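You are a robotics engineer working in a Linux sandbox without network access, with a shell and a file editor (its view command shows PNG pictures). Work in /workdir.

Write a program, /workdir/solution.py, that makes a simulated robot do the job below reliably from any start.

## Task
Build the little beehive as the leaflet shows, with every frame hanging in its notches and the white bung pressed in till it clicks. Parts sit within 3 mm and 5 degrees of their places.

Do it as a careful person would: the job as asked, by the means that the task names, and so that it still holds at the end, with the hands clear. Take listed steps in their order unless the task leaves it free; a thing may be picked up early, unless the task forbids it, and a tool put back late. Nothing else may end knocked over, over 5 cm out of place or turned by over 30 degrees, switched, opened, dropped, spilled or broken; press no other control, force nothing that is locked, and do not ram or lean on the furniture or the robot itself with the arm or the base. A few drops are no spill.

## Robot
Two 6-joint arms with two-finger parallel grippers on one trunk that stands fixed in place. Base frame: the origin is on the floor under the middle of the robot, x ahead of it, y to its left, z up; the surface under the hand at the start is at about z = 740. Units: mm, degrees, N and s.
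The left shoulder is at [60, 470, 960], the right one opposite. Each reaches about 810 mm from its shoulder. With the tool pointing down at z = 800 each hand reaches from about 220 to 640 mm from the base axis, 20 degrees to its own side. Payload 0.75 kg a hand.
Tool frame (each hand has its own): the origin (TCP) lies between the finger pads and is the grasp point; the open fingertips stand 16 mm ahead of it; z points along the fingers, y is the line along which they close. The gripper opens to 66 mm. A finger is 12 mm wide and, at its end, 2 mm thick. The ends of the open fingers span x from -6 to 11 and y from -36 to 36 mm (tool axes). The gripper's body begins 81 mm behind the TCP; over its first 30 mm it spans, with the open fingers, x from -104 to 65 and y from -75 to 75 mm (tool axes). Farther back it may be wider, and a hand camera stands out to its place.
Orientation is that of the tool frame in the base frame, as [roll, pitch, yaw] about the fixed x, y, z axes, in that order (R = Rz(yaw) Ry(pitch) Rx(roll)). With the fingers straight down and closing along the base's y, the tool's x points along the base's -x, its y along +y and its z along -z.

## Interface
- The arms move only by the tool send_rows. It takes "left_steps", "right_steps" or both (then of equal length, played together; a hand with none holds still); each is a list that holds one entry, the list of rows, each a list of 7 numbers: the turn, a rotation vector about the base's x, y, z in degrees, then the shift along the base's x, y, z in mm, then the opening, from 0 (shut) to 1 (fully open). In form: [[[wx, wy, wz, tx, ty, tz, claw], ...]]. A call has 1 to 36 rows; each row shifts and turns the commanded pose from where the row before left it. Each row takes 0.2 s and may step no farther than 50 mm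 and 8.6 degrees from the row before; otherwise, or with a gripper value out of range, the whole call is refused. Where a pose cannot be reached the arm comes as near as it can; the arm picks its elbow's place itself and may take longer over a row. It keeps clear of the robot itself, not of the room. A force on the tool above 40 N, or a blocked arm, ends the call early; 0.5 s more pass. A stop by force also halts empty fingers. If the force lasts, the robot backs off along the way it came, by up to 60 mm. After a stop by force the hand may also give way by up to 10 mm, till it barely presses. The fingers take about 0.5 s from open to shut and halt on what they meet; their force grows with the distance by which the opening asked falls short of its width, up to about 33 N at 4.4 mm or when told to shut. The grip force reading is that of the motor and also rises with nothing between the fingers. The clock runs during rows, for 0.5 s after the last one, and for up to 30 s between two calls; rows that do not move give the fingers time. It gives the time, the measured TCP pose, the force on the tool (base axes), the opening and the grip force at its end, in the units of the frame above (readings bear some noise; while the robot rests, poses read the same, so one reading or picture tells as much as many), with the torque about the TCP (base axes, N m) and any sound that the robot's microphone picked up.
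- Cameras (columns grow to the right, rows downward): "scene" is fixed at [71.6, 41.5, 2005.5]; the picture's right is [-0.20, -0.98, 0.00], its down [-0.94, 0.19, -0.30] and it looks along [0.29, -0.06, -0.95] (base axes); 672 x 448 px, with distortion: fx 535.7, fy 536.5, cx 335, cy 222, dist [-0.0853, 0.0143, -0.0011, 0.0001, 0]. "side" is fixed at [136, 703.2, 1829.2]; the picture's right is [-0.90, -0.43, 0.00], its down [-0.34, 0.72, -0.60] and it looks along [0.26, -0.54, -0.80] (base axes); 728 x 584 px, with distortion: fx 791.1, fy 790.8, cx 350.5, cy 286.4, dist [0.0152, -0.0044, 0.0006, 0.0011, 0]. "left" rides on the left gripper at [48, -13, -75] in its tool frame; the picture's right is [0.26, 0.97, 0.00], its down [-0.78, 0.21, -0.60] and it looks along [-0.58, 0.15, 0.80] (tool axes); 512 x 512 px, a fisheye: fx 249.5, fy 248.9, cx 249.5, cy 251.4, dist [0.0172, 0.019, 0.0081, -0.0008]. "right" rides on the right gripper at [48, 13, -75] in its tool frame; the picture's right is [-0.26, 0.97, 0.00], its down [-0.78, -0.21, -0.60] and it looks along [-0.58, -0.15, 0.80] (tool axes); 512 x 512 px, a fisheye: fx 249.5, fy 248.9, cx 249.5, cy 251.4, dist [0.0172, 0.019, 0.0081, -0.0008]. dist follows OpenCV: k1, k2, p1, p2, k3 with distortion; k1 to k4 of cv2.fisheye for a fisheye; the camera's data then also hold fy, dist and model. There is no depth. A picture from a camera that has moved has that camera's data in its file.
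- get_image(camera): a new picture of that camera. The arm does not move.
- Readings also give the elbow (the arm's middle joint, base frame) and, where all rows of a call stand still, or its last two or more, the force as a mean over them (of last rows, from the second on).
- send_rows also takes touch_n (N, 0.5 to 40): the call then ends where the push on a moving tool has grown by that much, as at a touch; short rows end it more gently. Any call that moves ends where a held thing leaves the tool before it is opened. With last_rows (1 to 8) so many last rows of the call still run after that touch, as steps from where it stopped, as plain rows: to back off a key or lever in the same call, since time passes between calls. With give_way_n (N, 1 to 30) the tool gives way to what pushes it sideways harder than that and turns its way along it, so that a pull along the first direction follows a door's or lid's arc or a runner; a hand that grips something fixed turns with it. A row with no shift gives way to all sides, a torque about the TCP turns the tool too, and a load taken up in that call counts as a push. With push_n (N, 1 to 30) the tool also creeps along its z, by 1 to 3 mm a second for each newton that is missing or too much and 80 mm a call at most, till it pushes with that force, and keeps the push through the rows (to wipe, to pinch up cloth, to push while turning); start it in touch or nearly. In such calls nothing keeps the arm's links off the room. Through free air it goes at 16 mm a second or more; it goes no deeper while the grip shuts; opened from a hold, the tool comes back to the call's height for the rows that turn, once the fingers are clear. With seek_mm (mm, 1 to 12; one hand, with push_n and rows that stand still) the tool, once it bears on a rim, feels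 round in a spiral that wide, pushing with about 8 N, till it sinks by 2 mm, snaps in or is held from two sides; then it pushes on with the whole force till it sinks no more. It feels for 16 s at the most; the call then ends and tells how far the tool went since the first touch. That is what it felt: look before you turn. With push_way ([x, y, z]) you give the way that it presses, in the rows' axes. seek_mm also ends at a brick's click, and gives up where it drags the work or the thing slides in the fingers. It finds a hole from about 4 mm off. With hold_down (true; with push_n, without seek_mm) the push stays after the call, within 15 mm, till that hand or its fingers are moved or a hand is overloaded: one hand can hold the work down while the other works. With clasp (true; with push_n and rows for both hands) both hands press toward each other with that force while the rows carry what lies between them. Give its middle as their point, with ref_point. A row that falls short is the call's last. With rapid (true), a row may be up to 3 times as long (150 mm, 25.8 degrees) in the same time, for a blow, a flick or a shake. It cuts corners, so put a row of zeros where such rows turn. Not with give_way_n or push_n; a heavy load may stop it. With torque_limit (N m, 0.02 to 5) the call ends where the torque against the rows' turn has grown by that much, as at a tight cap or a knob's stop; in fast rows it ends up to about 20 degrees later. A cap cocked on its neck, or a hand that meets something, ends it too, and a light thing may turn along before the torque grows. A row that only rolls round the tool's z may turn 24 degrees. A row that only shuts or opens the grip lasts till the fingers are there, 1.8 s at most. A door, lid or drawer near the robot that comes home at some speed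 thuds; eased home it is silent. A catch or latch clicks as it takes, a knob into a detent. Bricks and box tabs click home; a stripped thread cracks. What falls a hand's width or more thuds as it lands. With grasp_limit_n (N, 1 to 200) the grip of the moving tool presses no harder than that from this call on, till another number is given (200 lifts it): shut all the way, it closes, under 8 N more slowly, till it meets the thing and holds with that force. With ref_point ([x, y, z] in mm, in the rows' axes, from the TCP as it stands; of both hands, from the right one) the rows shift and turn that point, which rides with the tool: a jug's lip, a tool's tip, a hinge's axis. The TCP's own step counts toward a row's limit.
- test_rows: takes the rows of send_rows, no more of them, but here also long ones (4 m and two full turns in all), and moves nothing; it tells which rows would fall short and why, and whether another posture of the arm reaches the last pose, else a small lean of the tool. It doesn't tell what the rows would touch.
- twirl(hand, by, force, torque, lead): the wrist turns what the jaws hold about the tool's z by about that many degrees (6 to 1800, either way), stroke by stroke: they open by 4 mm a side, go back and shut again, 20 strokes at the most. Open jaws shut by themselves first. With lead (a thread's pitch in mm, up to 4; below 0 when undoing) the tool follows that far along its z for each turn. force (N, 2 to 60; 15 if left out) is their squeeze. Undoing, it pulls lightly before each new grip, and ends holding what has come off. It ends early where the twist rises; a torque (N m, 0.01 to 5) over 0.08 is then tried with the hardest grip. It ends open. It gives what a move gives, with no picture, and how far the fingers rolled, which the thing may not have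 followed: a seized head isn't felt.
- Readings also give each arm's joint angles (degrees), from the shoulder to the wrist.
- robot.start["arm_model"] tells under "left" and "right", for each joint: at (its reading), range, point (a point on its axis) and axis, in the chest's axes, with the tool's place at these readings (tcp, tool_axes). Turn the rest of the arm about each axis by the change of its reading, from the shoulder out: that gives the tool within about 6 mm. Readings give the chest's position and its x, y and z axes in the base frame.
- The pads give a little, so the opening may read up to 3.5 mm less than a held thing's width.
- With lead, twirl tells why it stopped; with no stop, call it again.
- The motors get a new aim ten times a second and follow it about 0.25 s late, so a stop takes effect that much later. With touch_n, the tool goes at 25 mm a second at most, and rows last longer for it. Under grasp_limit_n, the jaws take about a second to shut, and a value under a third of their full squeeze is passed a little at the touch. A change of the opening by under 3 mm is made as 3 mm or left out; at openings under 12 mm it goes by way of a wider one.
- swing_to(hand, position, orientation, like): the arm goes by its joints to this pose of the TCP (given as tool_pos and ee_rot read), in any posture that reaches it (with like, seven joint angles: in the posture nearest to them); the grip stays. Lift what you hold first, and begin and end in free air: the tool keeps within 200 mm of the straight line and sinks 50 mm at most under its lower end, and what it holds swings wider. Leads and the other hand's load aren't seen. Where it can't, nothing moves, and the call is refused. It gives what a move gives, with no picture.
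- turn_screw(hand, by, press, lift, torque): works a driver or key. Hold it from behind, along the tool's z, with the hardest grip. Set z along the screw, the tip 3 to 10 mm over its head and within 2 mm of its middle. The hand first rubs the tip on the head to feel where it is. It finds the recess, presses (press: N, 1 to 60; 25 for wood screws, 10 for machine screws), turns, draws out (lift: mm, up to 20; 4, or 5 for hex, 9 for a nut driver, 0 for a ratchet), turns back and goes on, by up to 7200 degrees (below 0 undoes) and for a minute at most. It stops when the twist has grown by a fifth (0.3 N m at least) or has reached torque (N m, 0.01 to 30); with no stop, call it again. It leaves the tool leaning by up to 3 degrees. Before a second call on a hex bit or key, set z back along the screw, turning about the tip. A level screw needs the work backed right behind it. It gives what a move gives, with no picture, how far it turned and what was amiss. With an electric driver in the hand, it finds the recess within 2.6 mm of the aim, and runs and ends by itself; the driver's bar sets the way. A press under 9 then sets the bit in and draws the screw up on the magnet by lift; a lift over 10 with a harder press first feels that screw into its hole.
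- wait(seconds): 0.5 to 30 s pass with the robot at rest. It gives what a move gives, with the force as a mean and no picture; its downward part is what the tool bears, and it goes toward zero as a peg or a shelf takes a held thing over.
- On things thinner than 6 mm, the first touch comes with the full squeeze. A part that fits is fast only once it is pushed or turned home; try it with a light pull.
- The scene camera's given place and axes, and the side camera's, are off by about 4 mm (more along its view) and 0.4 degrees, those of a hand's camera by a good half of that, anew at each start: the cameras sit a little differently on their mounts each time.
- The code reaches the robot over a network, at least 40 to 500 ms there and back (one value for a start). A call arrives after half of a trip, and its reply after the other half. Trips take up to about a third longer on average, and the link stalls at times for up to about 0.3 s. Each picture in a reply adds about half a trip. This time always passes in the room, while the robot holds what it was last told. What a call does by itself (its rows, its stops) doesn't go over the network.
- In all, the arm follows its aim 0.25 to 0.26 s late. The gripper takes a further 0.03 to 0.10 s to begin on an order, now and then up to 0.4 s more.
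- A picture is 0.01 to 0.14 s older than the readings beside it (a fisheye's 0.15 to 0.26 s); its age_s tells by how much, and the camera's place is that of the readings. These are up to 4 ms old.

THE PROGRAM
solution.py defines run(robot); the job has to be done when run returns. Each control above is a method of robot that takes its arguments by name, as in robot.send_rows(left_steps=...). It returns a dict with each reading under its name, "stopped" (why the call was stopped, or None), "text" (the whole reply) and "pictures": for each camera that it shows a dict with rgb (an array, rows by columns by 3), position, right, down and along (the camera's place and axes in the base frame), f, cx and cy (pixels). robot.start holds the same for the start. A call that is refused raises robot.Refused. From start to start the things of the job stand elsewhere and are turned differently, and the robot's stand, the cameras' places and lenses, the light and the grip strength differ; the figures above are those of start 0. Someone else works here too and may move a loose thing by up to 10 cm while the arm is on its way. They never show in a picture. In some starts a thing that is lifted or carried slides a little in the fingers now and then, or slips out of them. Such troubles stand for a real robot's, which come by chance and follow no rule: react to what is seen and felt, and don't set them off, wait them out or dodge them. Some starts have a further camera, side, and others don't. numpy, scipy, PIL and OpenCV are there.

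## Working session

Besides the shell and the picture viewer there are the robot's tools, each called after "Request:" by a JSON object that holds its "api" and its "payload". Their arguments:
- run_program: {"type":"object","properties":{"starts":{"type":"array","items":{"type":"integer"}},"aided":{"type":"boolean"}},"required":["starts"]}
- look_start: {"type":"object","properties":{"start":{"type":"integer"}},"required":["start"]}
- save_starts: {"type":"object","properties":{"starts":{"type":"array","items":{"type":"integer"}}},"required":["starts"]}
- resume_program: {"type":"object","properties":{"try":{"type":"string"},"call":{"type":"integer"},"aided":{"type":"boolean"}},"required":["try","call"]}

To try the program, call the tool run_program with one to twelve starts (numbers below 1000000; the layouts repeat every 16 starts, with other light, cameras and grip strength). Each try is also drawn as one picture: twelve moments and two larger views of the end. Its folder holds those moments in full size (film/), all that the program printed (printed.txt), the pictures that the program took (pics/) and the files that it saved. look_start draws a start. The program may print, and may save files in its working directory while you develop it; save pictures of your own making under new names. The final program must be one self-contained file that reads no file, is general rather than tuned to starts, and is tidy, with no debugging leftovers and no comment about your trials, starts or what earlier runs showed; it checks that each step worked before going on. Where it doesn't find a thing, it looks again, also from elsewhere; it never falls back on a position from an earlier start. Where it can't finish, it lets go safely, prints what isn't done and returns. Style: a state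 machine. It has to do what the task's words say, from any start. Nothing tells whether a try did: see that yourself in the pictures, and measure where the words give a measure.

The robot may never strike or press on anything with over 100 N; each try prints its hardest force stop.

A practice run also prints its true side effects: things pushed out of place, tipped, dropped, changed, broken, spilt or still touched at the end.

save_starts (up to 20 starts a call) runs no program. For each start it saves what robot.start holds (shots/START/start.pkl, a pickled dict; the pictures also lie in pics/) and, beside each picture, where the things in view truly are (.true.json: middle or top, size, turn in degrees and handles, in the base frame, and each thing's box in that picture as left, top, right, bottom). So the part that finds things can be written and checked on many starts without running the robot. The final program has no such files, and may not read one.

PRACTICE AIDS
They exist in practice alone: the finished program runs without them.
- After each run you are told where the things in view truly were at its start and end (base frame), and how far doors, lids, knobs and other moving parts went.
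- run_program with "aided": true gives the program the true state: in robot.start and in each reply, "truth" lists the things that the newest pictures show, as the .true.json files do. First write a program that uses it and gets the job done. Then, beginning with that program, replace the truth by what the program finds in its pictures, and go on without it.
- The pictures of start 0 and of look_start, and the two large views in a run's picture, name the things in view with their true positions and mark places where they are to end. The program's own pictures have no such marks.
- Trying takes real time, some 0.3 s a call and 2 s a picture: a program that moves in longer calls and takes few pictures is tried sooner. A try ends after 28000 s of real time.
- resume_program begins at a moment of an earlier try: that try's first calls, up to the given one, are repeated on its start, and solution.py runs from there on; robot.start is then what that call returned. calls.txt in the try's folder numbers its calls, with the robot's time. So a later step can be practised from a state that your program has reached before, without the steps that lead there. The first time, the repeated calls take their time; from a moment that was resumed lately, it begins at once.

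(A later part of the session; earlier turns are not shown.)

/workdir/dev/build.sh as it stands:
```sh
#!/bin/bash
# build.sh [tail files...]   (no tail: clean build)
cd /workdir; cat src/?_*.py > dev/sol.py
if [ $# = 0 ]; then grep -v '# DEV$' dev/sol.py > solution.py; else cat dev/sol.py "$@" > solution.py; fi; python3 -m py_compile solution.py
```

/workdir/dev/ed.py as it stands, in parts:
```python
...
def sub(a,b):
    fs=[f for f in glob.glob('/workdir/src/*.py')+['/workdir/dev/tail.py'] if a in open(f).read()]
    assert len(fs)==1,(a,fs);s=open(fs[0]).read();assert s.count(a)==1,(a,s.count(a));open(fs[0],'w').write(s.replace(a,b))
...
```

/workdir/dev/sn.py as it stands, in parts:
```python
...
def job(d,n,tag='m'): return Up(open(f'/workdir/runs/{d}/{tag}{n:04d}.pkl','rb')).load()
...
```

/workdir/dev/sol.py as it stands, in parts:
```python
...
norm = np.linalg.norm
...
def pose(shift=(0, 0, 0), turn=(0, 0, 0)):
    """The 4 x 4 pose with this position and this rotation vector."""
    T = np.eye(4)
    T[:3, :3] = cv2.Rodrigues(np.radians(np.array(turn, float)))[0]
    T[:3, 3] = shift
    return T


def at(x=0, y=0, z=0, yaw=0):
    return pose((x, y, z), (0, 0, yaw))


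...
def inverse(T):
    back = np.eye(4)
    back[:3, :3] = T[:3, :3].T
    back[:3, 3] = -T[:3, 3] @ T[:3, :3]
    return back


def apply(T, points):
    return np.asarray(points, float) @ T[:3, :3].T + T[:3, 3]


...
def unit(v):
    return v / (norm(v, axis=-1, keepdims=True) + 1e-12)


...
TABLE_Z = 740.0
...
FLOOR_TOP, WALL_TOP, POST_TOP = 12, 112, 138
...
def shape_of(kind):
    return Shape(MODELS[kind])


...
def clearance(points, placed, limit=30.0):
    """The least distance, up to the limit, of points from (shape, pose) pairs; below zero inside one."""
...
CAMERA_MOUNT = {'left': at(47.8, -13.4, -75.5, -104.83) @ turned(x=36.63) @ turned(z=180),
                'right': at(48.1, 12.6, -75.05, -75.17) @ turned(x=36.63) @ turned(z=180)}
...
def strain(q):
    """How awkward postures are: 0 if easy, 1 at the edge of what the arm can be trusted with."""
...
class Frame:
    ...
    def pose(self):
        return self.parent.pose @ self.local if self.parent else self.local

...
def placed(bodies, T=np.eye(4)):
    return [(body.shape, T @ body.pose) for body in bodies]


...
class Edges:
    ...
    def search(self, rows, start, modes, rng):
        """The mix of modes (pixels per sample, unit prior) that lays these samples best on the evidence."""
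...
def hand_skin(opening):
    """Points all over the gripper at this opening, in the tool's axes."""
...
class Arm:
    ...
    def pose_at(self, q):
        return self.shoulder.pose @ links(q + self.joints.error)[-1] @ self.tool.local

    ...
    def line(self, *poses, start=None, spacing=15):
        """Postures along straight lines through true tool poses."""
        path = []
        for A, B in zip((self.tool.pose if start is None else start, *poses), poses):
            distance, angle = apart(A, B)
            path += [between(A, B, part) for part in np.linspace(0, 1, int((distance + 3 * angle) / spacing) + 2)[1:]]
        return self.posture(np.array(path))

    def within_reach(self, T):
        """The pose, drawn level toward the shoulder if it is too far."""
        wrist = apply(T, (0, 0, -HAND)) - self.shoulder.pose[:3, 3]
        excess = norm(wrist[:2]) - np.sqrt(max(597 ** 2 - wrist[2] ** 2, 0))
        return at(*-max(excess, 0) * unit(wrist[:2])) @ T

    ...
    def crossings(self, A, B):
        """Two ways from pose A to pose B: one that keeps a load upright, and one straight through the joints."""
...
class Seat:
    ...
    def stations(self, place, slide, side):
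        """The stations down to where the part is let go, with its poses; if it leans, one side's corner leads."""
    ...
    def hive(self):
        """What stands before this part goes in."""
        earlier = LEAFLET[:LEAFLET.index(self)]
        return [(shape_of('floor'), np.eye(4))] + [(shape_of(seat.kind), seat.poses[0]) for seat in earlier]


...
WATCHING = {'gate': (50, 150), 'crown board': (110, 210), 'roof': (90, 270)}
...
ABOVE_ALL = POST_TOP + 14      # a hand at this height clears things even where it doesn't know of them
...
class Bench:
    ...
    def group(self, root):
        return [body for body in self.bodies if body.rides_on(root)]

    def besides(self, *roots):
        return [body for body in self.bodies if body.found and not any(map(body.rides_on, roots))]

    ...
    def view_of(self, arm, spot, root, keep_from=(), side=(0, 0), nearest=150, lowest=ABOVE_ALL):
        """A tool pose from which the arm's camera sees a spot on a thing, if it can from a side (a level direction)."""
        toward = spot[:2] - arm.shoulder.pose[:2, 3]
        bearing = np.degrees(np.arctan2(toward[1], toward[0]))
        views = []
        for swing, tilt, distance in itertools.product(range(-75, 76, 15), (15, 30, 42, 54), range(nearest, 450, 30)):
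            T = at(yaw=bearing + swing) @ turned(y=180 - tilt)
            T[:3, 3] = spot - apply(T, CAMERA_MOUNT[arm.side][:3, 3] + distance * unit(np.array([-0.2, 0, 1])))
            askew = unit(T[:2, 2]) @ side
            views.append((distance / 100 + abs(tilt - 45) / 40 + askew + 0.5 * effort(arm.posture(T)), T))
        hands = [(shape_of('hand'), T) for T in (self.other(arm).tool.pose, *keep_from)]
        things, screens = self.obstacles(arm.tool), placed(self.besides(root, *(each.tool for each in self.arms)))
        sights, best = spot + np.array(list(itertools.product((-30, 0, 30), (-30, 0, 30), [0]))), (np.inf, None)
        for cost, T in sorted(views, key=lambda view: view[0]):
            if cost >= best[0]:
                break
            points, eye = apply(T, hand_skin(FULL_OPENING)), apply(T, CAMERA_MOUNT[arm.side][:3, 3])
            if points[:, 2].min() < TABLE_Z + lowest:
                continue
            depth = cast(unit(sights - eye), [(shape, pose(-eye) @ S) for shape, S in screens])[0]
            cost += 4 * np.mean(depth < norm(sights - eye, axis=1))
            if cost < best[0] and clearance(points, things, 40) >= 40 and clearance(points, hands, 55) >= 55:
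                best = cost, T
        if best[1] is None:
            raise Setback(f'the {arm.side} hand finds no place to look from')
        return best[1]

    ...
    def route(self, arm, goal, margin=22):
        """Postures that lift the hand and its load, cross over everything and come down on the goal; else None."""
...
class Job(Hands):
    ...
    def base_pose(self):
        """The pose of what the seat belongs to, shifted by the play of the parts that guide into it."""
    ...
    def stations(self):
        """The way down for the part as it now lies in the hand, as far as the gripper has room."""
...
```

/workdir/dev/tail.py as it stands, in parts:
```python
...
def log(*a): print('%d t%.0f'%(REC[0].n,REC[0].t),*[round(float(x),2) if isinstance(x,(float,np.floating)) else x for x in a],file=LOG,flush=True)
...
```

```bash
cd /workdir; sed -n 1,273p src/f_arm.py
```

```text
# ---------------------------------------------------------------------------------------------------- arms

class Setback(Exception):
    """A step did not work as meant."""


class Lost(Setback):
    """A thing that the job needs can't be found or taken."""


FULL_OPENING = 66.0
FINGERTIP = np.array([3.4, 0, 15.7])
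PAD = pose(FINGERTIP - (0, 0, 8))
# Cuts through a finger: z, x from, x to, how far the inner face stands back, how far the outer one stands out.
FINGER_CUTS = np.array([(-73, -23, 22, 5, 29), (-51, -29, 28, 4, 26), (-34, -22, 19, 3, 23), (-16, -15, 15, 2, 16.5),
                        (0, -8, 11, 1, 8.5), (15.8, -2, 9, 0, 2)])
MODELS['hand'] = [box('robot', (-40, 24), 78, (-104, -73)), box('robot', (-40, 24), 45, (-230, -104)),
                  box('robot', (-116, -40), 23, (-138, -96)), box('robot', (24, 64), 24, (-92, -72)),
                  box('robot', 26, 32, (-73, -34)), box('robot', 16, 22, (-34, -8)),
                  box('robot', (-6, 10), 12, (-8, 16))]


@functools.lru_cache(None)
def skin(kind, step=9):
    """Points all over a model, to test it against others."""
    shape, points = shape_of(kind), []
    for middle, half, is_round in zip(shape.middle, shape.half, shape.round):
        grid = np.array(list(itertools.product(*(np.linspace(-1, 1, int(2 * h / step) + 2) for h in half))))
        grid = grid[abs(grid).max(1) == 1]
        if is_round:
            grid[:, :2] /= np.maximum(norm(grid[:, :2], axis=1, keepdims=True), 1)
        points.append(middle + half * grid)
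    return np.vstack(points)


@functools.lru_cache(None)
def hand_skin(opening):
    """Points all over the gripper at this opening, in the tool's axes."""
    body = skin('hand', 16)
    points = list(body[body[:, 2] < -70])
    for z in np.r_[np.linspace(15.8, -10, 9), np.linspace(-16, -70, 9)]:
        low, high, inner, outer = (np.interp(z, FINGER_CUTS[:, 0], column) for column in FINGER_CUTS.T[1:])
        across = [(x, outer) for x in np.linspace(low, high, int((high - low) / 6) + 2)]
        across += itertools.product((low, high), np.linspace(inner, outer, int((outer - inner) / 6) + 2)[:-1])
        points += [(x, side * (opening / 2 + y), z) for x, y in across for side in (-1, 1)]
    return np.array(points)


def tool_pose(tip, yaw, tilt):
    """The tool with its fingertips here, pointing down and tilted toward the yaw, its camera underneath."""
    return at(*tip, yaw) @ turned(y=180 - tilt) @ pose(-FINGERTIP)


def burden(q, load):
    """A measure of the torque that an arm in these postures and its load put on the shoulder."""
    elbow = UPPER_ARM * np.sin(np.radians(q[..., 1] + ELBOW_SET))
    wrist = FOREARM * np.sin(np.radians(q[..., 1] + q[..., 2]))
    return 2.9 * elbow + 1.7 * wrist + 0.09 * (WEIGHT.get(load.kind, 0) if load else 0) * (elbow + wrist + 100)


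class Arm:
    """One arm. It is steered by joint angles, with the lead that each joint's friction asks for."""
    WOBBLE = np.array([0.25, 0.25, 0.25, 0.08, 0.08, 0.08])
    STICKY = np.array([0, 1, 1, 0, 0, 0])
    FRICTION = np.array([(-0.1, -0.41, -0.5, -0.05, -0.11, -0.06), (0.1, 0.45, 0.48, 0.05, 0.11, 0.06)])
    # More lead for each 100 mm of lever by which the wrist and the tool weigh on a joint.
    ARM_SAG = np.array([(0, 0.355, 0, 0, 0, 0), (0, 0.11, 0.15, 0, 0, 0)])
    HAND_SAG = np.array([(0, 0.094, 0.035, 0.22, 0.11, 0), (0, 0.04, 0.026, 0.22, 0.12, 0)])
    RANGE = (-173, -102, 23, -173, -103, -173), (173, 69.5, 176, 173, 125, 173)

    def __init__(self, robot, trunk, side):
        self.robot, self.side, belief = robot, side, trunk.belief
        self.shoulder = Frame(belief, trunk, pose(SHOULDER[side]), (3, 2, 2, 0.4, 0.4, 0.01))
        self.joints = Joints(belief, self.shoulder)
        self.tool = Frame(belief, self.joints, np.eye(4), self.WOBBLE)
        self.camera = Camera(belief, self.tool, CAMERA_MOUNT[side], (2.5, 2.5, 2.5, 0.25, 0.25, 0.25))
        self.opening, self.load = FULL_OPENING, None
        self.parked = np.array([20 if side == 'left' else -20, -15, 100, 0, 75, 0])
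        self.command, self.command_known = None, False
        self.learnt, self.drift, self.urge = np.zeros((2, 6)), np.zeros(6), np.zeros(6)
        self.clicks, self.calibrated = 0, False
        self.note(robot.start)

    def note(self, reply):
        turn = Rotation.from_euler('xyz', reply[self.side + '_ee_rot'], degrees=True).as_rotvec(degrees=True)
        self.read(pose(reply[self.side + '_tool_pos'], turn))
        self.width, self.force = reply[self.side + '_gripper_width'], np.array(reply[self.side + '_contact_force'])
        self.clicks += any(sound in str(reply.get('heard')) for sound in ('snap', 'click'))
        return reply

    def read(self, T):
        q = joints_for(inverse(pose(SHOULDER[self.side])) @ T)
        kept = np.exp(-abs(q - self.joints.reading).max() / 4)
        P, slot = self.tool.belief.covariance, self.tool.slot
        P[slot] *= kept
        P[:, slot] *= kept
        self.tool.local = between(np.eye(4), self.tool.local, kept)
        self.tool.loosen(self.WOBBLE * np.sqrt(1 - kept ** 2))
        self.joints.read(q)

    def as_read(self, q):
        return pose(SHOULDER[self.side]) @ links(q)[-1]

    def pose_at(self, q):
        return self.shoulder.pose @ links(q + self.joints.error)[-1] @ self.tool.local

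    def spine(self):
        """Points along the arm, from the shoulder to the tool."""
        joints = apply(self.shoulder.pose, [T[:3, 3] for T in links(self.joints.reading)])
        return np.linspace(joints[:-1], joints[1:], 6).reshape(-1, 3)

    def posture(self, T):
        """The readings at which the tool truly has these poses."""
        return joints_for(inverse(self.shoulder.pose) @ T @ inverse(self.tool.local)) - self.joints.error

    def leads(self, q):
        """How far the command must lie from the reading to turn each joint down (row 0) or up (row 1)."""
        chain, weight = np.array(links(q)), WEIGHT.get(self.load.kind, 0.3) if self.load else 0
        outward = np.cross((0, 0, -0.01), np.einsum('nij,nj->ni', chain[:, :3, :3], JOINT_AXES))
        wrist, tool = (((end - chain)[:, :3, 3] * outward).sum(1) for end in chain[-2:])
        return self.learnt + self.drift + self.FRICTION - wrist * self.ARM_SAG - tool * self.HAND_SAG * (1 + weight / 2)

    def swing(self, q):
        """Goes to a posture by the robot's own planner, which also sets the command afresh."""
        T = self.as_read(q)
        angles = Rotation.from_matrix(T[:3, :3]).as_euler('xyz', degrees=True)
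        mirror = -1 if self.side == 'left' else 1
        like = np.insert(q * (mirror, 1, 1, mirror, 1, mirror), 2, 0)
        self.note(self.robot.swing_to(hand=self.side, position=T[:3, 3].tolist(), orientation=angles.tolist(),
                                      like=like.tolist()))
        self.command, self.command_known, self.urge = T, True, np.zeros(6)

    def send(self, rows):
        rows = [[*map(float, row), self.opening / FULL_OPENING] for row in rows]
        for first in range(0, len(rows), 36):
            reply = self.note(self.robot.send_rows(**{self.side + '_steps': [rows[first:first + 36]]}))
            trouble = reply['stopped'] or next((key for key in reply if 'out of reach' in key), None)
            if trouble:
                self.command, self.command_known, self.urge = self.as_read(self.joints.reading), False, np.zeros(6)
                raise Setback(f'the {self.side} arm stopped: {trouble}')

    def order(self):
        return joints_for(inverse(pose(SHOULDER[self.side])) @ self.command)

    def rows_to(self, order, step=45):
        """Rows that move the command to these joint angles. A burdened shoulder can lift only slowly."""
        order = np.clip(order + self.urge, *self.RANGE)
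        T, rows = self.as_read(order), []
        distance, angle = apart(self.command, T)
        lift = (self.order()[1] - order[1]) / np.interp(burden(order, self.load), (900, 1330, 1470), (5, 1.4, 0.2))
        for left in range(int(max(distance / step, angle / 8.4, lift)) + 1, 0, -1):
            here = self.command[:3, 3]      # the robot takes a row to 0.01 degrees and 0.1 mm
            turn, shift = np.round(turn_of(T @ inverse(self.command)) / left, 2), np.round((T[:3, 3] - here) / left, 1)
            self.command = pose(here + shift, turn) @ pose(-here) @ self.command
            rows.append(np.r_[turn, shift])
        return rows

    def follow(self, postures, urge=None):
        """Passes through postures and comes to rest softly. In touch with something, each joint is urged on
        by so many degrees; in free air the joints' friction is learnt on the way."""
        start = here = self.joints.reading
        order = self.order() - self.urge
        self.urge = np.zeros(6) if urge is None else urge
        self.drift = self.drift * np.exp(-abs(postures[-1] - start).max() / 15)
        before, last = [start, *postures][-2:]
        way, rows = np.zeros(6, int), []
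        for q in (*postures[:-1], 0.7 * last + 0.3 * before, last):
            moves = abs(q - here) > 0.01
            way, here = np.where(moves, np.sign(q - here), way), np.where(moves, q, here)
            lead = np.where(way < 0, *self.leads(q))
            if not rows:
                rows = self.rows_to(np.where(moves, start + lead, order))      # takes up the slack first
            order = np.where(moves, q + lead, order)
            rows += self.rows_to(order)
        hold = order + self.STICKY * abs(way) * 0.6 * (self.leads(last).mean(0) - lead)
        self.send(rows + [np.zeros(6)] * 2 + self.rows_to(order if self.urge.any() else hold))
        surprise = np.clip(order - self.joints.reading - lead, -0.8, 0.8) * abs(way)
        if urge is None:
            self.learnt = self.learnt + 0.08 * surprise * np.array([way < 0, way > 0])
            self.drift = self.drift + 0.25 * surprise

    def relax(self):
        """Stays where it is and presses on nothing."""
        self.urge = np.zeros(6)
        self.send(self.rows_to(self.joints.reading + self.leads(self.joints.reading).mean(0), 15))

    def line(self, *poses, start=None, spacing=15):
        """Postures along straight lines through true tool poses."""
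        path = []
        for A, B in zip((self.tool.pose if start is None else start, *poses), poses):
            distance, angle = apart(A, B)
            path += [between(A, B, part) for part in np.linspace(0, 1, int((distance + 3 * angle) / spacing) + 2)[1:]]
        return self.posture(np.array(path))

    def within_reach(self, T):
        """The pose, drawn level toward the shoulder if it is too far."""
        wrist = apply(T, (0, 0, -HAND)) - self.shoulder.pose[:3, 3]
        excess = norm(wrist[:2]) - np.sqrt(max(597 ** 2 - wrist[2] ** 2, 0))
        return at(*-max(excess, 0) * unit(wrist[:2])) @ T

    def eased(self, T):
        """The tool pose, swivelled round the pads as little as the arm needs to take it up."""
        poses = np.array([T @ PAD @ turned(y=angle) @ inverse(PAD) for angle in sorted(range(-12, 13), key=abs)])
        return poses[np.maximum(strain(self.posture(poses)), 1.08).argmin()]

    def can_follow(self, path):
        """Whether postures are safe to pass; a nearly straight wrist is, so long as no joint has to whirl."""
        q = np.vstack([self.joints.reading, path])
        smooth = q[1:, 4].min() > 4 and abs(np.diff(q, axis=0)).max() < 25
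        q[:, 4] = np.maximum(q[:, 4], 14)
        return smooth and strain(q[1:]).max() < max(1.18, strain(q[0]))

    def crossings(self, A, B):
        """Two ways from pose A to pose B: one that keeps a load upright, and one straight through the joints."""
        first, last = self.posture(A), self.posture(B)
        change = abs(last - first)
        parts = np.linspace(0, 1, int(max(norm(change[:3] / (4.2, 4.2, 6.5)), norm(change[3:]) / 8)) + 2)
        straight = first + parts[:, None] * (last - first)
        headings = [wrap(yaw_of(T @ turned(z=90)) - 90 - q[0]) + q[0] for T, q in ((A, first), (B, last))]
        upright, ends = [], [turned(z=-heading) @ T for heading, T in zip(headings, (A, B))]
        for part, q in zip(parts, straight):
            T = turned(z=np.interp(part, (0, 1), headings)) @ between(*ends, part)
            T[:3, 3] = apply(self.pose_at(q), (0, 0, -HAND)) + HAND * T[:3, 2]
            upright.append(T)
        return self.posture(np.array(upright)), straight

    def step_to(self, frame, goal):
        """The posture that brings a pose riding with the tool near its goal, sparing the joints that stick most."""
        tolerance = np.array([0.4, 0.4, 1.0, 0.6, 0.6, 0.25])
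        miss, options = inverse(frame) @ goal, []
        miss = np.r_[miss[:3, 3], turn_of(miss)] / tolerance
        for shoulder, elbow in itertools.product((0, 1), repeat=2):
            J = adjoint(inverse(frame)) @ self.joints.own_motion() / tolerance[:, None] * (1, shoulder, elbow, 1, 1, 1)
            step = np.linalg.solve(J.T @ J + 0.1 * np.eye(6), J.T @ miss)
            options.append((norm(miss - J @ step) ** 2 + 1.5 * shoulder + 0.8 * elbow, step))
        return self.joints.reading + min(options, key=lambda option: option[0])[1]

    def guide(self, local, goal, free=True, insist=False, within=0.6):
        """Moves an upright frame that rides with the tool straight to a goal. Insisting adds to the last push."""
        friction = self.learnt, self.drift
        if self.load and not free:
            goal = self.eased(goal @ inverse(local)) @ local
        for attempt in range(4 if free else 1):
            frame = self.tool.pose @ local
            (distance, angle), miss = apart(frame, goal), (goal - frame)[:3, 3]
            if attempt and miss[2] < -6:        # something is in the way
                self.learnt, self.drift = friction
                return
            if attempt and norm(miss / (within, within, 2.5)) < 1 and angle < 1:
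                return
            far = distance + 3 * angle > 8
            path = self.line(goal @ inverse(local), spacing=8) if far else [self.step_to(frame, goal)]
            if not self.can_follow(path):
                raise Setback(f'the {self.side} arm is at the end of its reach')
            self.follow(path, None if free else self.urge + insist * (path[-1] - self.joints.reading))

    def push(self, local, goal, least=-np.inf):
        """Pushes a frame that rides with the tool down on a goal, harder and harder, till something has clicked
        and the push has reached the least force."""
        for _ in range(20):
            if self.clicks and self.force[2] >= least or norm(self.force) > 34:
                return
            height = (self.tool.pose @ local - goal)[2, 3]
            self.guide(local, at(z=max(height - 3, -5)) @ goal, free=False, insist=True)

    def rise(self, height):
        self.follow(self.line(self.within_reach(at(z=height) @ self.tool.pose), spacing=10))

    def open_to(self, opening):
        self.opening = float(np.clip(opening, 0, FULL_OPENING))
        self.send([np.zeros(6)] * 3)
```

```bash
cd /workdir/dev; export OMP_NUM_THREADS=1 OPENBLAS_NUM_THREADS=1; grep -n "def strain" -A14 ../src/*.py; cat > w2.py <<'E'
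from sn import *
import glob,re
def why(self, arm, goal, margin=10):
    start, points = arm.tool.pose, hand_skin(round(max(arm.opening, arm.width)))
    other = self.other(arm).tool
    things = placed(self.besides(arm.tool, other))
    hand = [(shape_of('hand'), other.pose)] + placed(self.group(other))
    berth = clearance(apply(start, points), hand, margin + 18) - 5
    inward = unit((arm.shoulder.pose - start)[:2, 3])
    print(' goal clearance to hand/load',clearance(apply(goal,points),hand[:1],99),clearance(apply(goal,points),hand[1:],99),'berth',berth)
    for retreat, height in itertools.product((0,), (ABOVE_ALL, 30)):
        A, B = (arm.within_reach(at(z=max(0, TABLE_Z + height - apply(T, points)[:, 2].min())) @ T) for T in (start, goal))
        back = at(*retreat * inward) @ A
        for crossing in arm.crossings(back, B):
            up, down = arm.line(A, spacing=35), arm.line(goal, start=B, spacing=30)
            path = np.vstack([up, arm.line(back, start=A, spacing=35)[:-1], crossing[1:], down])
            swept = np.array([apply(arm.pose_at(q), points) for q in path])
            print('  ',height,'strain %.2f jump %.0f things %.0f hand %.0f load %.0f'%(strain(path).max(),abs(np.diff(path, axis=0)).max(),min(clearance(m,things,99) for m in swept),min(clearance(m,hand[:1],99) for m in swept),min(clearance(m,hand[1:],99) for m in swept)))
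for d,n in [('034_start211',106),('034_start211',556),('034_start212',120),('034_start214',134),('034_start214',481),('034_start221',113)]:
        J=job(d,n,'insert')
        arm=J.way.arm;part=J.part
        tools = [J.base_pose() @ T @ inverse(part.local) for _, T in J.stations()]
        height, nearest = WATCHING.get(part.kind, (POST_TOP, 150)) if J.base is J.hive else (50, 180)
        spot = np.r_[(J.base_pose() @ J.way.place)[:2, 3], TABLE_Z + height]
        w=J.other(arm)
        V=J.view_of(w,spot,J.hive,tools,np.zeros(2),nearest,lowest=0);print(d,n,part.kind);why(J,w,V)
E
python3 w2.py
```

```text
../src/c_belief.py:35:def strain(q):
../src/c_belief.py-36-    """How awkward postures are: 0 if easy, 1 at the edge of what the arm can be trusted with."""
../src/c_belief.py-37-    easy = np.array([(-100, -60, 60, -130, 35, -135), (100, 60, 135, 130, 108, 135)])
../src/c_belief.py-38-    edge = np.array([(-130, -85, 28, -166, 14, -166), (130, 68, 155, 166, 122, 166)])
../src/c_belief.py-39-    bent = np.maximum((q - easy[0]) / (edge[0] - easy[0]), (q - easy[1]) / (edge[1] - easy[1])).max(-1)
../src/c_belief.py-40-    waist, upper, lower = np.radians([q[..., 0], q[..., 1] + ELBOW_SET, q[..., 1] + q[..., 2]])
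../src/c_belief.py-41-    wrist = UPPER_ARM * np.exp(1j * upper) + FOREARM * np.exp(1j * lower)
../src/c_belief.py-42-    off_trunk = np.hypot(np.maximum(wrist.imag * np.cos(waist) - 55, 0), np.maximum(wrist.real + 35, 0))
../src/c_belief.py-43-    return np.maximum(np.maximum(bent, (120 - off_trunk) / 35), 0)
../src/c_belief.py-44-
../src/c_belief.py-45-
../src/c_belief.py-46-# ---------------------------------------------------------------------------------------------------- belief
../src/c_belief.py-47-
../src/c_belief.py-48-class Belief:
../src/c_belief.py-49-    """A Kalman filter over small corrections, six numbers each, to a tree of frames."""
034_start211 106 side wall
 goal clearance to hand/load 60.620263911344345 60.0306594727035 berth 23
   152 strain 0.00 jump 4 things 99 hand 1 load 12
   152 strain 0.00 jump 4 things 99 hand 6 load 4
   30 strain 0.00 jump 4 things 99 hand 1 load 12
   30 strain 0.00 jump 4 things 99 hand 6 load 4
034_start211 556 frame
 goal clearance to hand/load 72.36906184991419 83.42144889183837 berth 23
   152 strain 0.00 jump 4 things 99 hand -3 load 62
   152 strain 0.00 jump 4 things 99 hand 12 load 69
   30 strain 0.00 jump 4 things 99 hand -3 load 62
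   30 strain 0.00 jump 4 things 99 hand 12 load 69
034_start212 120 side wall
 goal clearance to hand/load 99 92.91692277607628 berth 23
   152 strain 0.00 jump 4 things 99 hand -20 load -2
   152 strain 0.00 jump 4 things 99 hand -2 load -5
   30 strain 0.00 jump 4 things 99 hand -20 load -2
   30 strain 0.00 jump 4 things 99 hand -2 load -5
034_start214 134 side wall
 goal clearance to hand/load 72.4910013549664 48.66893395526209 berth 23
   152 strain 0.00 jump 4 things 87 hand 15 load -2
   152 strain 0.00 jump 4 things 87 hand 19 load -5
   30 strain 0.00 jump 4 things 87 hand 15 load -2
   30 strain 0.00 jump 4 things 87 hand 19 load -5
034_start214 481 frame
 goal clearance to hand/load 79.96589455374408 84.6751427493546 berth 23
   152 strain 0.00 jump 4 things 94 hand -1 load 65
   152 strain 0.00 jump 4 things 94 hand 12 load 70
   30 strain 0.00 jump 4 things 94 hand -1 load 65
   30 strain 0.00 jump 4 things 94 hand 12 load 70
034_start221 113 side wall
 goal clearance to hand/load 96.08160958968236 99 berth 23
   152 strain 0.00 jump 4 things 99 hand -20 load 0
   152 strain 0.00 jump 4 things 99 hand -13 load -4
   30 strain 0.00 jump 4 things 99 hand -20 load 0
   30 strain 0.00 jump 4 things 99 hand -13 load -4
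```

```bash
cd /workdir/dev; export OMP_NUM_THREADS=1 OPENBLAS_NUM_THREADS=1; cp -r ../src /tmp/src_037; cat ed.py; python3 - <<'E'
from ed import *
sub("""            if cost < best[0] and clearance(points, things, 40) >= 40 and clearance(points, hands, 55) >= 55:
                best = cost, T
""","""            if (cost < best[0] and clearance(points, things, 40) >= 40 and clearance(points, hands, 55) >= 55
                    and (not self.other(arm).load or self.route(arm, T) is not None)):
                best = cost, T
""")
E
./build.sh dev/tail.py; cat > w1.py <<'E'
from sn import *
import glob,re,time
for f in sorted(glob.glob('/workdir/runs/034_*/insert*.pkl')):
    d=f.split('/')[-2];n=int(f[-8:-4]);J=job(d,n,'insert')
    if len(J.eyes)<2:
        arm=J.way.arm;part=J.part;t=time.process_time()
        tools = [J.base_pose() @ T @ inverse(part.local) for _, T in J.stations()]
        height, nearest = WATCHING.get(part.kind, (POST_TOP, 150)) if J.base is J.hive else (50, 180)
        spot = np.r_[(J.base_pose() @ J.way.place)[:2, 3], TABLE_Z + height]
        w=J.other(arm)
        try:
            V=J.view_of(w,spot,J.hive,tools,-J.hive.pose[:2,0]*(part.kind=='gate'),nearest,lowest=0);msg='%.1fs view %s dist %.0f route %s %s'%(time.process_time()-t,V[:3,3],norm(apply(V,CAMERA_MOUNT[w.side][:3,3])-spot),J.route(w,V) is not None,J.route(w,V,10) is not None)
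        except Setback as e: msg=str(e)
        print(d,n,part.kind,arm.side,spot,msg)
E
python3 w1.py
```

```text
import glob
def sub(a,b):
    fs=[f for f in glob.glob('/workdir/src/*.py')+['/workdir/dev/tail.py'] if a in open(f).read()]
    assert len(fs)==1,(a,fs);s=open(fs[0]).read();assert s.count(a)==1,(a,s.count(a));open(fs[0],'w').write(s.replace(a,b))
def cut(a,b,new):
    fs=[f for f in glob.glob('/workdir/src/*.py')+['/workdir/dev/tail.py'] if a in open(f).read()]
    assert len(fs)==1,(a,fs);s=open(fs[0]).read();assert s.count(a)==1,(a,s.count(a));i=s.index(a);j=s.index(b,i+1) if b else len(s);open(fs[0],'w').write(s[:i]+new+s[j:])
034_start211 106 side wall left [379.2   3.0 878.0] 0.9s view [ 447.6 -108.9 1015.7] dist 270 route True True
034_start211 289 gate left [486.8  77.3 790.0] 1.1s view [334.8  46.3 945.7] dist 300 route True True
034_start211 556 frame left [471.3  44.7 878.0] 0.8s view [330.0 -23.5 985.6] dist 270 route True True
034_start212 120 side wall left [359.4  14.7 878.0] 2.2s view [ 368.3 -141.9  985.6] dist 270 route True True
034_start214 134 side wall left [403.0  79.2 878.0] 0.8s view [443.1 -44.1 973.1] dist 240 route True True
034_start214 481 frame left [460.2  57.9 878.0] 0.8s view [320.3 -12.9 985.6] dist 270 route True True
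034_start214 546 frame left [476.8  87.5 878.0] 0.8s view [337.4  15.7 985.6] dist 270 route True True
034_start215 68 feeder right [ 500.0 -555.0  790.0] the left hand finds no place to look from
034_start215 418 entrance wall left [384.0 -61.9 878.0] 0.2s view [ 356.0 -160.6  960.5] dist 210 route True True
034_start220 33 feeder right [ 425.0 -600.0  790.0] the left hand finds no place to look from
034_start221 113 side wall left [387.2  52.0 878.0] 1.5s view [254.4 -31.6 985.6] dist 270 route True True
034_start221 496 frame left [449.1  90.6 878.0] 0.8s view [313.0  12.8 985.6] dist 270 route True True
034_start222 112 bung right [ 485.0 -600.0  790.0] the left hand finds no place to look from
034_start223 318 gate left [417.0  -6.8 790.0] 1.7s view [235.0 -96.9 981.5] dist 360 route True True
```

```bash
cd /workdir/dev; export OMP_NUM_THREADS=1 OPENBLAS_NUM_THREADS=1; cat ck.py; python3 - <<'E'
import glob,re
for f in sorted(glob.glob('/workdir/runs/034_*/log.txt')+glob.glob('/workdir/runs/028_*/log.txt')):
    out=[];sl=None;n=0
    for l in open(f):
        m=re.search(r'== take (frame|excluder) (\w+).*tilt (\S+) lean \S+ slide (\S+)',l)
        if m: sl=m.groups();n=0
        if 'steer' in l: n+=1
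        m=re.search(r'CHECK (frame|excluder) \[(.*?)\] T-B \[(.*?)\]',l)
        if m:
            b=list(map(float,m.group(2).split()));t=list(map(float,m.group(3).split()))
            out.append('%s%s t%s s%s n%d b%.1f d%.1f'%(sl[0][0],sl[1][0],sl[2],sl[3][0],n,b[1],t[1]))
    print(f.split('/')[-2][-3:],' | '.join(out))
E
```

```text
"""true offsets at each check"""
import sys,re,glob,numpy as np
for d in sorted(glob.glob(f'/workdir/runs/{sys.argv[1]}')):
    o=d.split('/')[-1]+':'
    for l in open(d+'/log.txt'):
        m=re.search(r'CHECK (.*?) \[(.*?)\] T-B \[(.*?)\] tilt (\d+)',l)
        if m:
            b=np.array(m[2].split(),float);t=np.array(m[3].split(),float)
            o+=f' {m[1][:3]} b{np.linalg.norm(b[:3]):.1f}/{np.linalg.norm(b[3:]):.1f} e{np.linalg.norm(t[:2]):.1f}'+(f' T{m[4]}' if m[4]!='0' else '')
    print(o.replace('0.','.'))
172 el t60 s0 n5 b0.0 d1.2 | fl t50 s4 n6 b-0.7 d-0.9 | fl t40 s0 n4 b0.3 d0.6 | fl t40 s0 n4 b-0.5 d0.0 | fl t40 s4 n5 b-0.5 d-0.1
173 el t30 s0 n5 b0.9 d0.2 | fl t20 s0 n5 b0.3 d-0.2 | fl t20 s0 n4 b0.2 d-0.4 | fl t10 s0 n5 b-0.3 d0.3 | fl t10 s0 n4 b-0.0 d0.3
174 el t30 s0 n4 b0.4 d-0.4 | fl t20 s0 n4 b0.2 d-1.5 | fl t20 s0 n4 b0.1 d-0.8 | fl t20 s0 n4 b0.1 d-0.6 | fl t20 s0 n4 b0.4 d-0.4
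175 el t30 s0 n8 b1.1 d-0.8 | fl t30 s0 n4 b-0.2 d-0.2 | fl t20 s0 n4 b-0.1 d-0.2 | fl t20 s0 n5 b0.3 d-0.6 | fl t10 s0 n5 b-0.2 d-0.2
180 el t30 s0 n5 b-0.3 d-0.6 | fl t30 s0 n5 b0.8 d0.4 | fl t20 s0 n4 b1.2 d0.8 | fl t20 s0 n8 b0.8 d0.7 | fl t20 s0 n5 b1.2 d0.4
183 
184 el t30 s0 n4 b0.3 d-0.1 | fl t20 s0 n4 b0.1 d1.3 | fl t20 s0 n4 b0.3 d0.4 | fl t20 s0 n5 b0.2 d0.3 | fl t10 s0 n5 b0.7 d0.2
187 el t40 s0 n4 b-0.5 d-0.9 | fl t40 s4 n4 b-0.3 d-0.8 | fl t40 s0 n4 b-0.1 d-1.0 | fl t40 s0 n4 b0.6 d0.5 | fl t40 s0 n5 b0.3 d-0.4
192 el t30 s0 n4 b-0.7 d-0.5 | fl t30 s0 n4 b-0.1 d-0.7 | fl t30 s0 n5 b-0.2 d-0.2 | fl t30 s0 n4 b-0.3 d-0.3 | fl t30 s0 n4 b-0.1 d-0.9
194 el t50 s0 n5 b0.6 d0.2 | fl t40 s4 n4 b1.3 d0.3 | fl t40 s0 n4 b0.2 d0.5 | fl t30 s0 n5 b1.5 d-0.7 | fl t30 s0 n6 b0.2 d0.2
197 el t40 s0 n0 b-0.3 d1.6 | el t40 s0 n5 b-0.3 d0.7 | fl t30 s0 n6 b-1.4 d0.8 | fl t30 s0 n4 b0.2 d1.2 | fl t20 s0 n4 b0.2 d0.1 | fl t20 s0 n5 b-0.3 d0.3
206 el t30 s0 n4 b-0.1 d0.4 | fl t30 s0 n4 b-0.2 d0.6 | fl t20 s0 n4 b-0.1 d0.2 | fl t20 s0 n5 b-0.1 d0.1 | fl t20 s0 n4 b-0.7 d0.8
208 
209 el t40 s0 n4 b-0.2 d-0.1 | fl t30 s0 n4 b-0.4 d0.4 | fl t30 s0 n5 b-0.2 d-0.6 | fl t20 s0 n5 b0.1 d1.6 | fl t20 s0 n4 b-0.9 d0.6
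210 el t40 s0 n4 b-0.2 d0.4 | fl t40 s4 n4 b0.7 d0.6 | fl t40 s0 n5 b0.5 d-0.4 | fl t30 s0 n5 b0.1 d-0.1 | fl t30 s0 n5 b0.1 d0.0
211 el t30 s0 n5 b0.3 d-0.7 | fl t30 s0 n5 b0.3 d-0.5 | fl t20 s0 n4 b0.1 d-0.9 | fl t20 s0 n4 b0.3 d-0.6 | fl t20 s0 n5 b0.1 d0.2
212 el t30 s0 n4 b0.5 d-0.6 | fl t20 s0 n4 b0.4 d-0.9 | fl t20 s0 n4 b0.1 d-1.0 | fl t20 s0 n4 b0.4 d0.3 | fl t20 s0 n4 b0.4 d-0.3
213 el t40 s0 n4 b0.8 d-0.1 | fl t30 s0 n5 b0.6 d0.4 | fl t30 s0 n6 b0.1 d-0.8 | fl t20 s0 n5 b-0.1 d0.3 | fl t20 s0 n5 b0.6 d-0.4
214 el t20 s0 n4 b-0.3 d0.7 | fl t10 s0 n4 b-0.2 d0.6 | fl t10 s0 n17 b-0.1 d3.4 | fl t10 s0 n4 b-0.7 d0.9 | fl t10 s0 n4 b0.1 d1.7
215 el t60 s0 n4 b-0.7 d-1.9 | fl t40 s4 n7 b-1.7 d-0.2 | fl t40 s0 n5 b-0.5 d-0.5 | fl t40 s0 n5 b-0.5 d-1.0 | fl t40 s0 n4 b0.4 d-0.6
220 el t50 s0 n4 b2.3 d0.9 | fl t40 s4 n5 b-0.1 d-0.3 | fl t40 s0 n4 b0.2 d-0.6 | fl t40 s0 n4 b0.9 d0.0 | fl t50 s4 n5 b0.4 d-1.1
221 el t30 s0 n5 b0.1 d0.8 | fl t20 s0 n5 b-0.8 d0.7 | fl t20 s0 n4 b-0.5 d0.5 | fl t10 s0 n4 b-1.6 d-0.4 | fl t10 s0 n6 b-1.1 d0.2
222 el t40 s0 n4 b1.1 d-0.4 | fl t30 s0 n8 b-0.0 d-0.5 | fl t20 s0 n5 b0.0 d-1.1 | fl t20 s0 n5 b0.2 d0.2 | fl t20 s0 n4 b0.2 d0.0
223 el t30 s0 n6 b-0.4 d-0.2 | fl t30 s0 n4 b-0.1 d-0.9 | fl t20 s0 n6 b-0.4 d-0.4 | fl t20 s0 n4 b-0.7 d0.3 | fl t10 s0 n5 b-0.2 d0.0
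```

```bash
cd /workdir/dev; export OMP_NUM_THREADS=1 OPENBLAS_NUM_THREADS=1; cat > w3.py <<'E'
from sn import *
import glob,re
rows=[]
for f in sorted(glob.glob('/workdir/runs/034_*/log.txt')+glob.glob('/workdir/runs/028_*/log.txt')):
    d=f.split('/')[-2];last=None
    for l in open(f):
        m=re.search(r'^(\d+) .*== check',l)
        if m: last=int(m[1])
        m=re.search(r'CHECK (.*?) \[(.*?)\] T-B \[(.*?)\]',l)
        if m:
            b=np.array(m[2].split(),float);t=np.array(m[3].split(),float)
            try: J=job(d,last,'check')
            except Exception as e: continue
            if J.base is not J.hive: continue
            bh=J.way.place[:3,:3]@b[:3]
            rows.append((d[-3:],m[1],bh,bh+t))
print(len(rows))
for d,k,b,t in rows:
    if norm(b[:2])>1.7 or norm(t[:2])>2.1: print(d,k,'believed',b,'%.1f'%norm(b[:2]),'true',t,'%.1f'%norm(t[:2]))
E
python3 w3.py
```

```text
332
175 frame believed [ 1.9 -0.3  0.1] 1.9 true [ 2.0 -0.9 -0.5] 2.2
187 frame believed [ 0.9 -0.3  0.1] 0.9 true [ 1.8 -1.1 -0.5] 2.1
194 frame believed [ 0.3 -1.5  0.3] 1.5 true [ 0.4 -2.2 -0.5] 2.2
197 frame believed [-1.0 -1.4  0.5] 1.7 true [-0.9 -0.6 -0.5] 1.1
213 frame believed [-1.9  0.6  0.0] 2.0 true [-2.2  1.0 -0.5] 2.4
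213 frame believed [-1.8  0.1 -0.5] 1.8 true [-2.3 -0.7 -0.5] 2.4
213 roof believed [-0.7  0.2  1.2] 0.7 true [-0.7  2.1  0.0] 2.2
214 frame believed [ 0.8 -0.1  1.4] 0.8 true [ 0.6  3.3 -0.5] 3.4
215 frame believed [0.9 1.7 0.2] 1.9 true [ 1.1  1.5 -0.5] 1.9
220 side wall believed [0.6 0.6 0.1] 0.8 true [2.0 0.9 0.0] 2.2
220 excluder believed [-0.7  2.3  0.0] 2.4 true [-0.7  3.2  0.0] 3.3
221 bung believed [0.0 0.7 0.1] 0.7 true [-0.9  2.4  0.0] 2.5
221 bung believed [-0.1  0.6  0.1] 0.6 true [-0.8  2.2  0.0] 2.4
222 frame believed [1.8 0.0 0.0] 1.8 true [ 1.7 -1.1 -0.5] 2.0
222 frame believed [1.6 0.2 0.3] 1.6 true [ 2.2  0.4 -0.5] 2.2
223 end wall believed [-0.3 -0.1  0.4] 0.3 true [ 0.1 -2.2  0.0] 2.2
```

```bash
cd /workdir/dev; grep -n -A32 "== take excluder" ../runs/034_start220/log.txt | grep -v look | cut -c1-200;  grep -n -A62 "== take excluder" ../runs/034_start215/log.txt | grep -v look | cut -c1-200; grep -n "frame'\|excluder'" -A6 ../src/b_kit.py | head -60; grep -n "NOTCH" ../src/b_kit.py
```

```text
264:446 t804 == take excluder left grip [ -0.0 -29.8   5.3] tilt 50 lean 0 slide 0.0 cost 0.4
268-461 t838 == carry excluder 
271-466 t849 == insert excluder 
273-470 t854   steer z106 miss [-0.0 -0.1 -1.6  0.0  0.2  0.1] hand [-0.8 -0.3 -0.0] Fz -0.7 T-B [-0.9  0.3 -0.4] tilt 0
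275-474 t858   steer z70 miss [ 0.3  0.1  0.3  0.3 -0.2  0.1] hand [-0.8 -0.4 -0.1] Fz -2.7 T-B [-0.2 -0.4 -0.3] tilt 0
277-477 t862   steer z13 miss [ 0.2 -0.2  0.3  0.5  0.1  0.1] hand [-0.9 -0.5 -0.4] Fz 0.4 T-B [-1.2 -0.1 -0.4] tilt 0
279-480 t864   steer z0 miss [ 0.8  1.1  1.9  0.1 -0.0 -0.1] hand [-0.8 -0.4 -0.1] Fz 1.3 T-B [-0.4  0.3  0.1] tilt 0
280-480 t864 == release excluder 
281-483 t869 == check excluder 
283-486 t871 CHECK excluder [-0.7  2.3 -0.0 -0.1 -0.0  0.3] T-B [-0.0  0.9  0.0] tilt 0
284-486 t871 == choose excluder 
286-487 t871 plan 5 [ 544.8  -67.4 -127.9] 
287-487 t871 == take frame left grip [ -0.0 -47.5   7.4] tilt 40 lean 0 slide 4.0 cost 0.9
291-500 t895 == carry frame 
294-505 t904 == insert frame 
296-510 t910   steer z98 miss [ 0.0  0.0 -0.8 -0.2  0.2 -0.0] hand [-0.8  0.5  0.0] Fz -4.3 T-B [-0.6 -0.4 -0.7] tilt 0
334:572 t1126 == take excluder left grip [ -0.0 -21.9   4.6] tilt 60 lean 0 slide 0.0 cost 0.7
338-587 t1159 == carry excluder 
341-593 t1173 == insert excluder 
343-596 t1177   steer z106 miss [ 0.2 -0.1 -1.2  0.2  0.0  0.1] hand [-0.1  0.3 -0.1] Fz 1.4 T-B [ 0.6 -0.4 -0.8] tilt 0
345-599 t1181   steer z70 miss [ 0.8  0.0  1.2 -0.1  0.1  0.1] hand [-0.1  0.4  0.0] Fz -0.2 T-B [ 0.1 -0.3 -0.2] tilt 0
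347-602 t1186   steer z13 miss [-0.1 -0.2  0.1  0.3 -0.1 -0.1] hand [-0.1  0.1 -0.2] Fz -0.2 T-B [ 0.4 -0.5 -1.1] tilt 0
349-605 t1189   steer z-0 miss [-0.1  0.6  1.1 -0.2  0.1  0.2] hand [-0.2 -0.4 -0.0] Fz 0.4 T-B [ 0.9 -1.2 -1.1] tilt 0
350-605 t1189 == release excluder 
351-608 t1196 == check excluder 
353-611 t1197 CHECK excluder [-0.4 -0.7  0.5 -0.3  0.0 -0.3] T-B [-0.3 -1.9 -0.5] tilt 0
354-611 t1197 == choose excluder 
356-612 t1197 plan 4 [483.3 -87.0  10.5] 
357-612 t1197 == take frame left grip [ -0.0 -47.5   7.4] tilt 40 lean 0 slide 4.0 cost 0.9
361-626 t1231 == carry frame 
364-631 t1242 == insert frame 
366-637 t1252   steer z98 miss [ 0.4  0.1  3.2  0.1  0.1 -0.1] hand [-0.7  0.8 -0.2] Fz -3.8 T-B [ 0.3  0.3 -0.7] tilt 0
368-640 t1256   steer z98 miss [ 0.0 -0.1 -2.4 -0.2 -0.1  0.1] hand [-0.7  0.8 -0.1] Fz -4.1 T-B [ 0.1 -0.0 -0.1] tilt 0
370-643 t1260   steer z50 miss [-0.0  0.8 -1.7  0.1 -0.2  0.2] hand [-0.7  0.8 -0.2] Fz 0.6 T-B [ 0.9 -0.2 -0.8] tilt 0
372-647 t1266   steer z13 miss [-0.4  0.4  1.7  0.1 -0.2  0.0] hand [-0.8  0.8 -0.4] Fz 0.1 T-B [ 0.6 -0.5 -1.2] tilt 0
374-650 t1270   steer z4 miss [ 0.6  0.3  1.3  1.1 -0.2 -0.1] hand [-1.0  0.9 -1.2] Fz -0.3 T-B [ 0.7  1.2 -0.8] tilt 0
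376-653 t1273   steer z4 miss [-1.1  0.7  0.8  0.1  0.9  0.3] hand [-0.9  0.8 -0.9] Fz 0.1 T-B [ 1.1  0.3 -1.3] tilt 1
378-656 t1276   steer z4 miss [-0.7 -0.7 -0.5 -0.7  0.9  0.2] hand [-0.8  0.8 -0.7] Fz 1.6 T-B [ 0.9  0.5 -1.0] tilt 2
379-656 t1276 == release frame 
380-659 t1283 == check frame 
382-662 t1284 CHECK frame [-0.9 -1.7  0.2  0.1 -0.0 -0.6] T-B [ 0.2 -0.2 -0.7] tilt 0
383-662 t1284 == choose frame 
385-663 t1284 plan 2 [483.4 -87.1  10.6] 
386-663 t1284 == take frame left grip [ -0.0 -37.5   7.4] tilt 40 lean 0 slide 0.0 cost 0.3
390-674 t1310 == carry frame 
393-680 t1328 == insert frame 
395-683 t1332   steer z98 miss [-0.1  0.0  0.4 -0.0 -0.1  0.1] hand [-1.3  0.1 -0.2] Fz -2.3 T-B [ 0.1 -0.4 -0.9] tilt 0
75:    'excluder': [box('green', 4, 67, (-8, 0)), box('green', 1.5, 54.7, (-98, -8))],
76:    'frame': [box('lime', 9.1, 67, (-8, 0)), box('lime', 7.7, (46, 52.6), (-85, -8), 'y'),
77-              box('lime', 4.7, 46, (-85, -78.5)), box('wax', 2, 46, (-78.5, -8))],
78-    'crown board': [box('walnut', 112, 49, (0, 5.8)), box('walnut', 94, (49, 67), (0, 5.8), 'y'),
79-                    box('lime', 29.4, 7.9, (5.8, 21.6)), box(None, (65, 87), 11, (5, 5.85), round_=True)],
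80-    'bung': [box('white', 15, 15, (6.5, 19.6), round_=True), box('white', 10.2, 10.2, (0.2, 6.5), round_=True)],
81-    'roof': [box('bottle', (121, 127.5), 82.7, (0, 26.4), 'x'), box('bottle', 121, (76, 82.7), (0, 26.4), 'y'),
82-             box('zinc', 127.5, 82.7, (26.4, 36.7)), box('cedar', 44, 8.4, (36.7, 54.7))],
31:FRAME_NOTCHES = (24, -10, -44, -78)
32:EXCLUDER_NOTCH, HOLE_X = 48, 76
45:    notches = [(x, 9.9) for x in FRAME_NOTCHES] + [(EXCLUDER_NOTCH, 4.9)]
```

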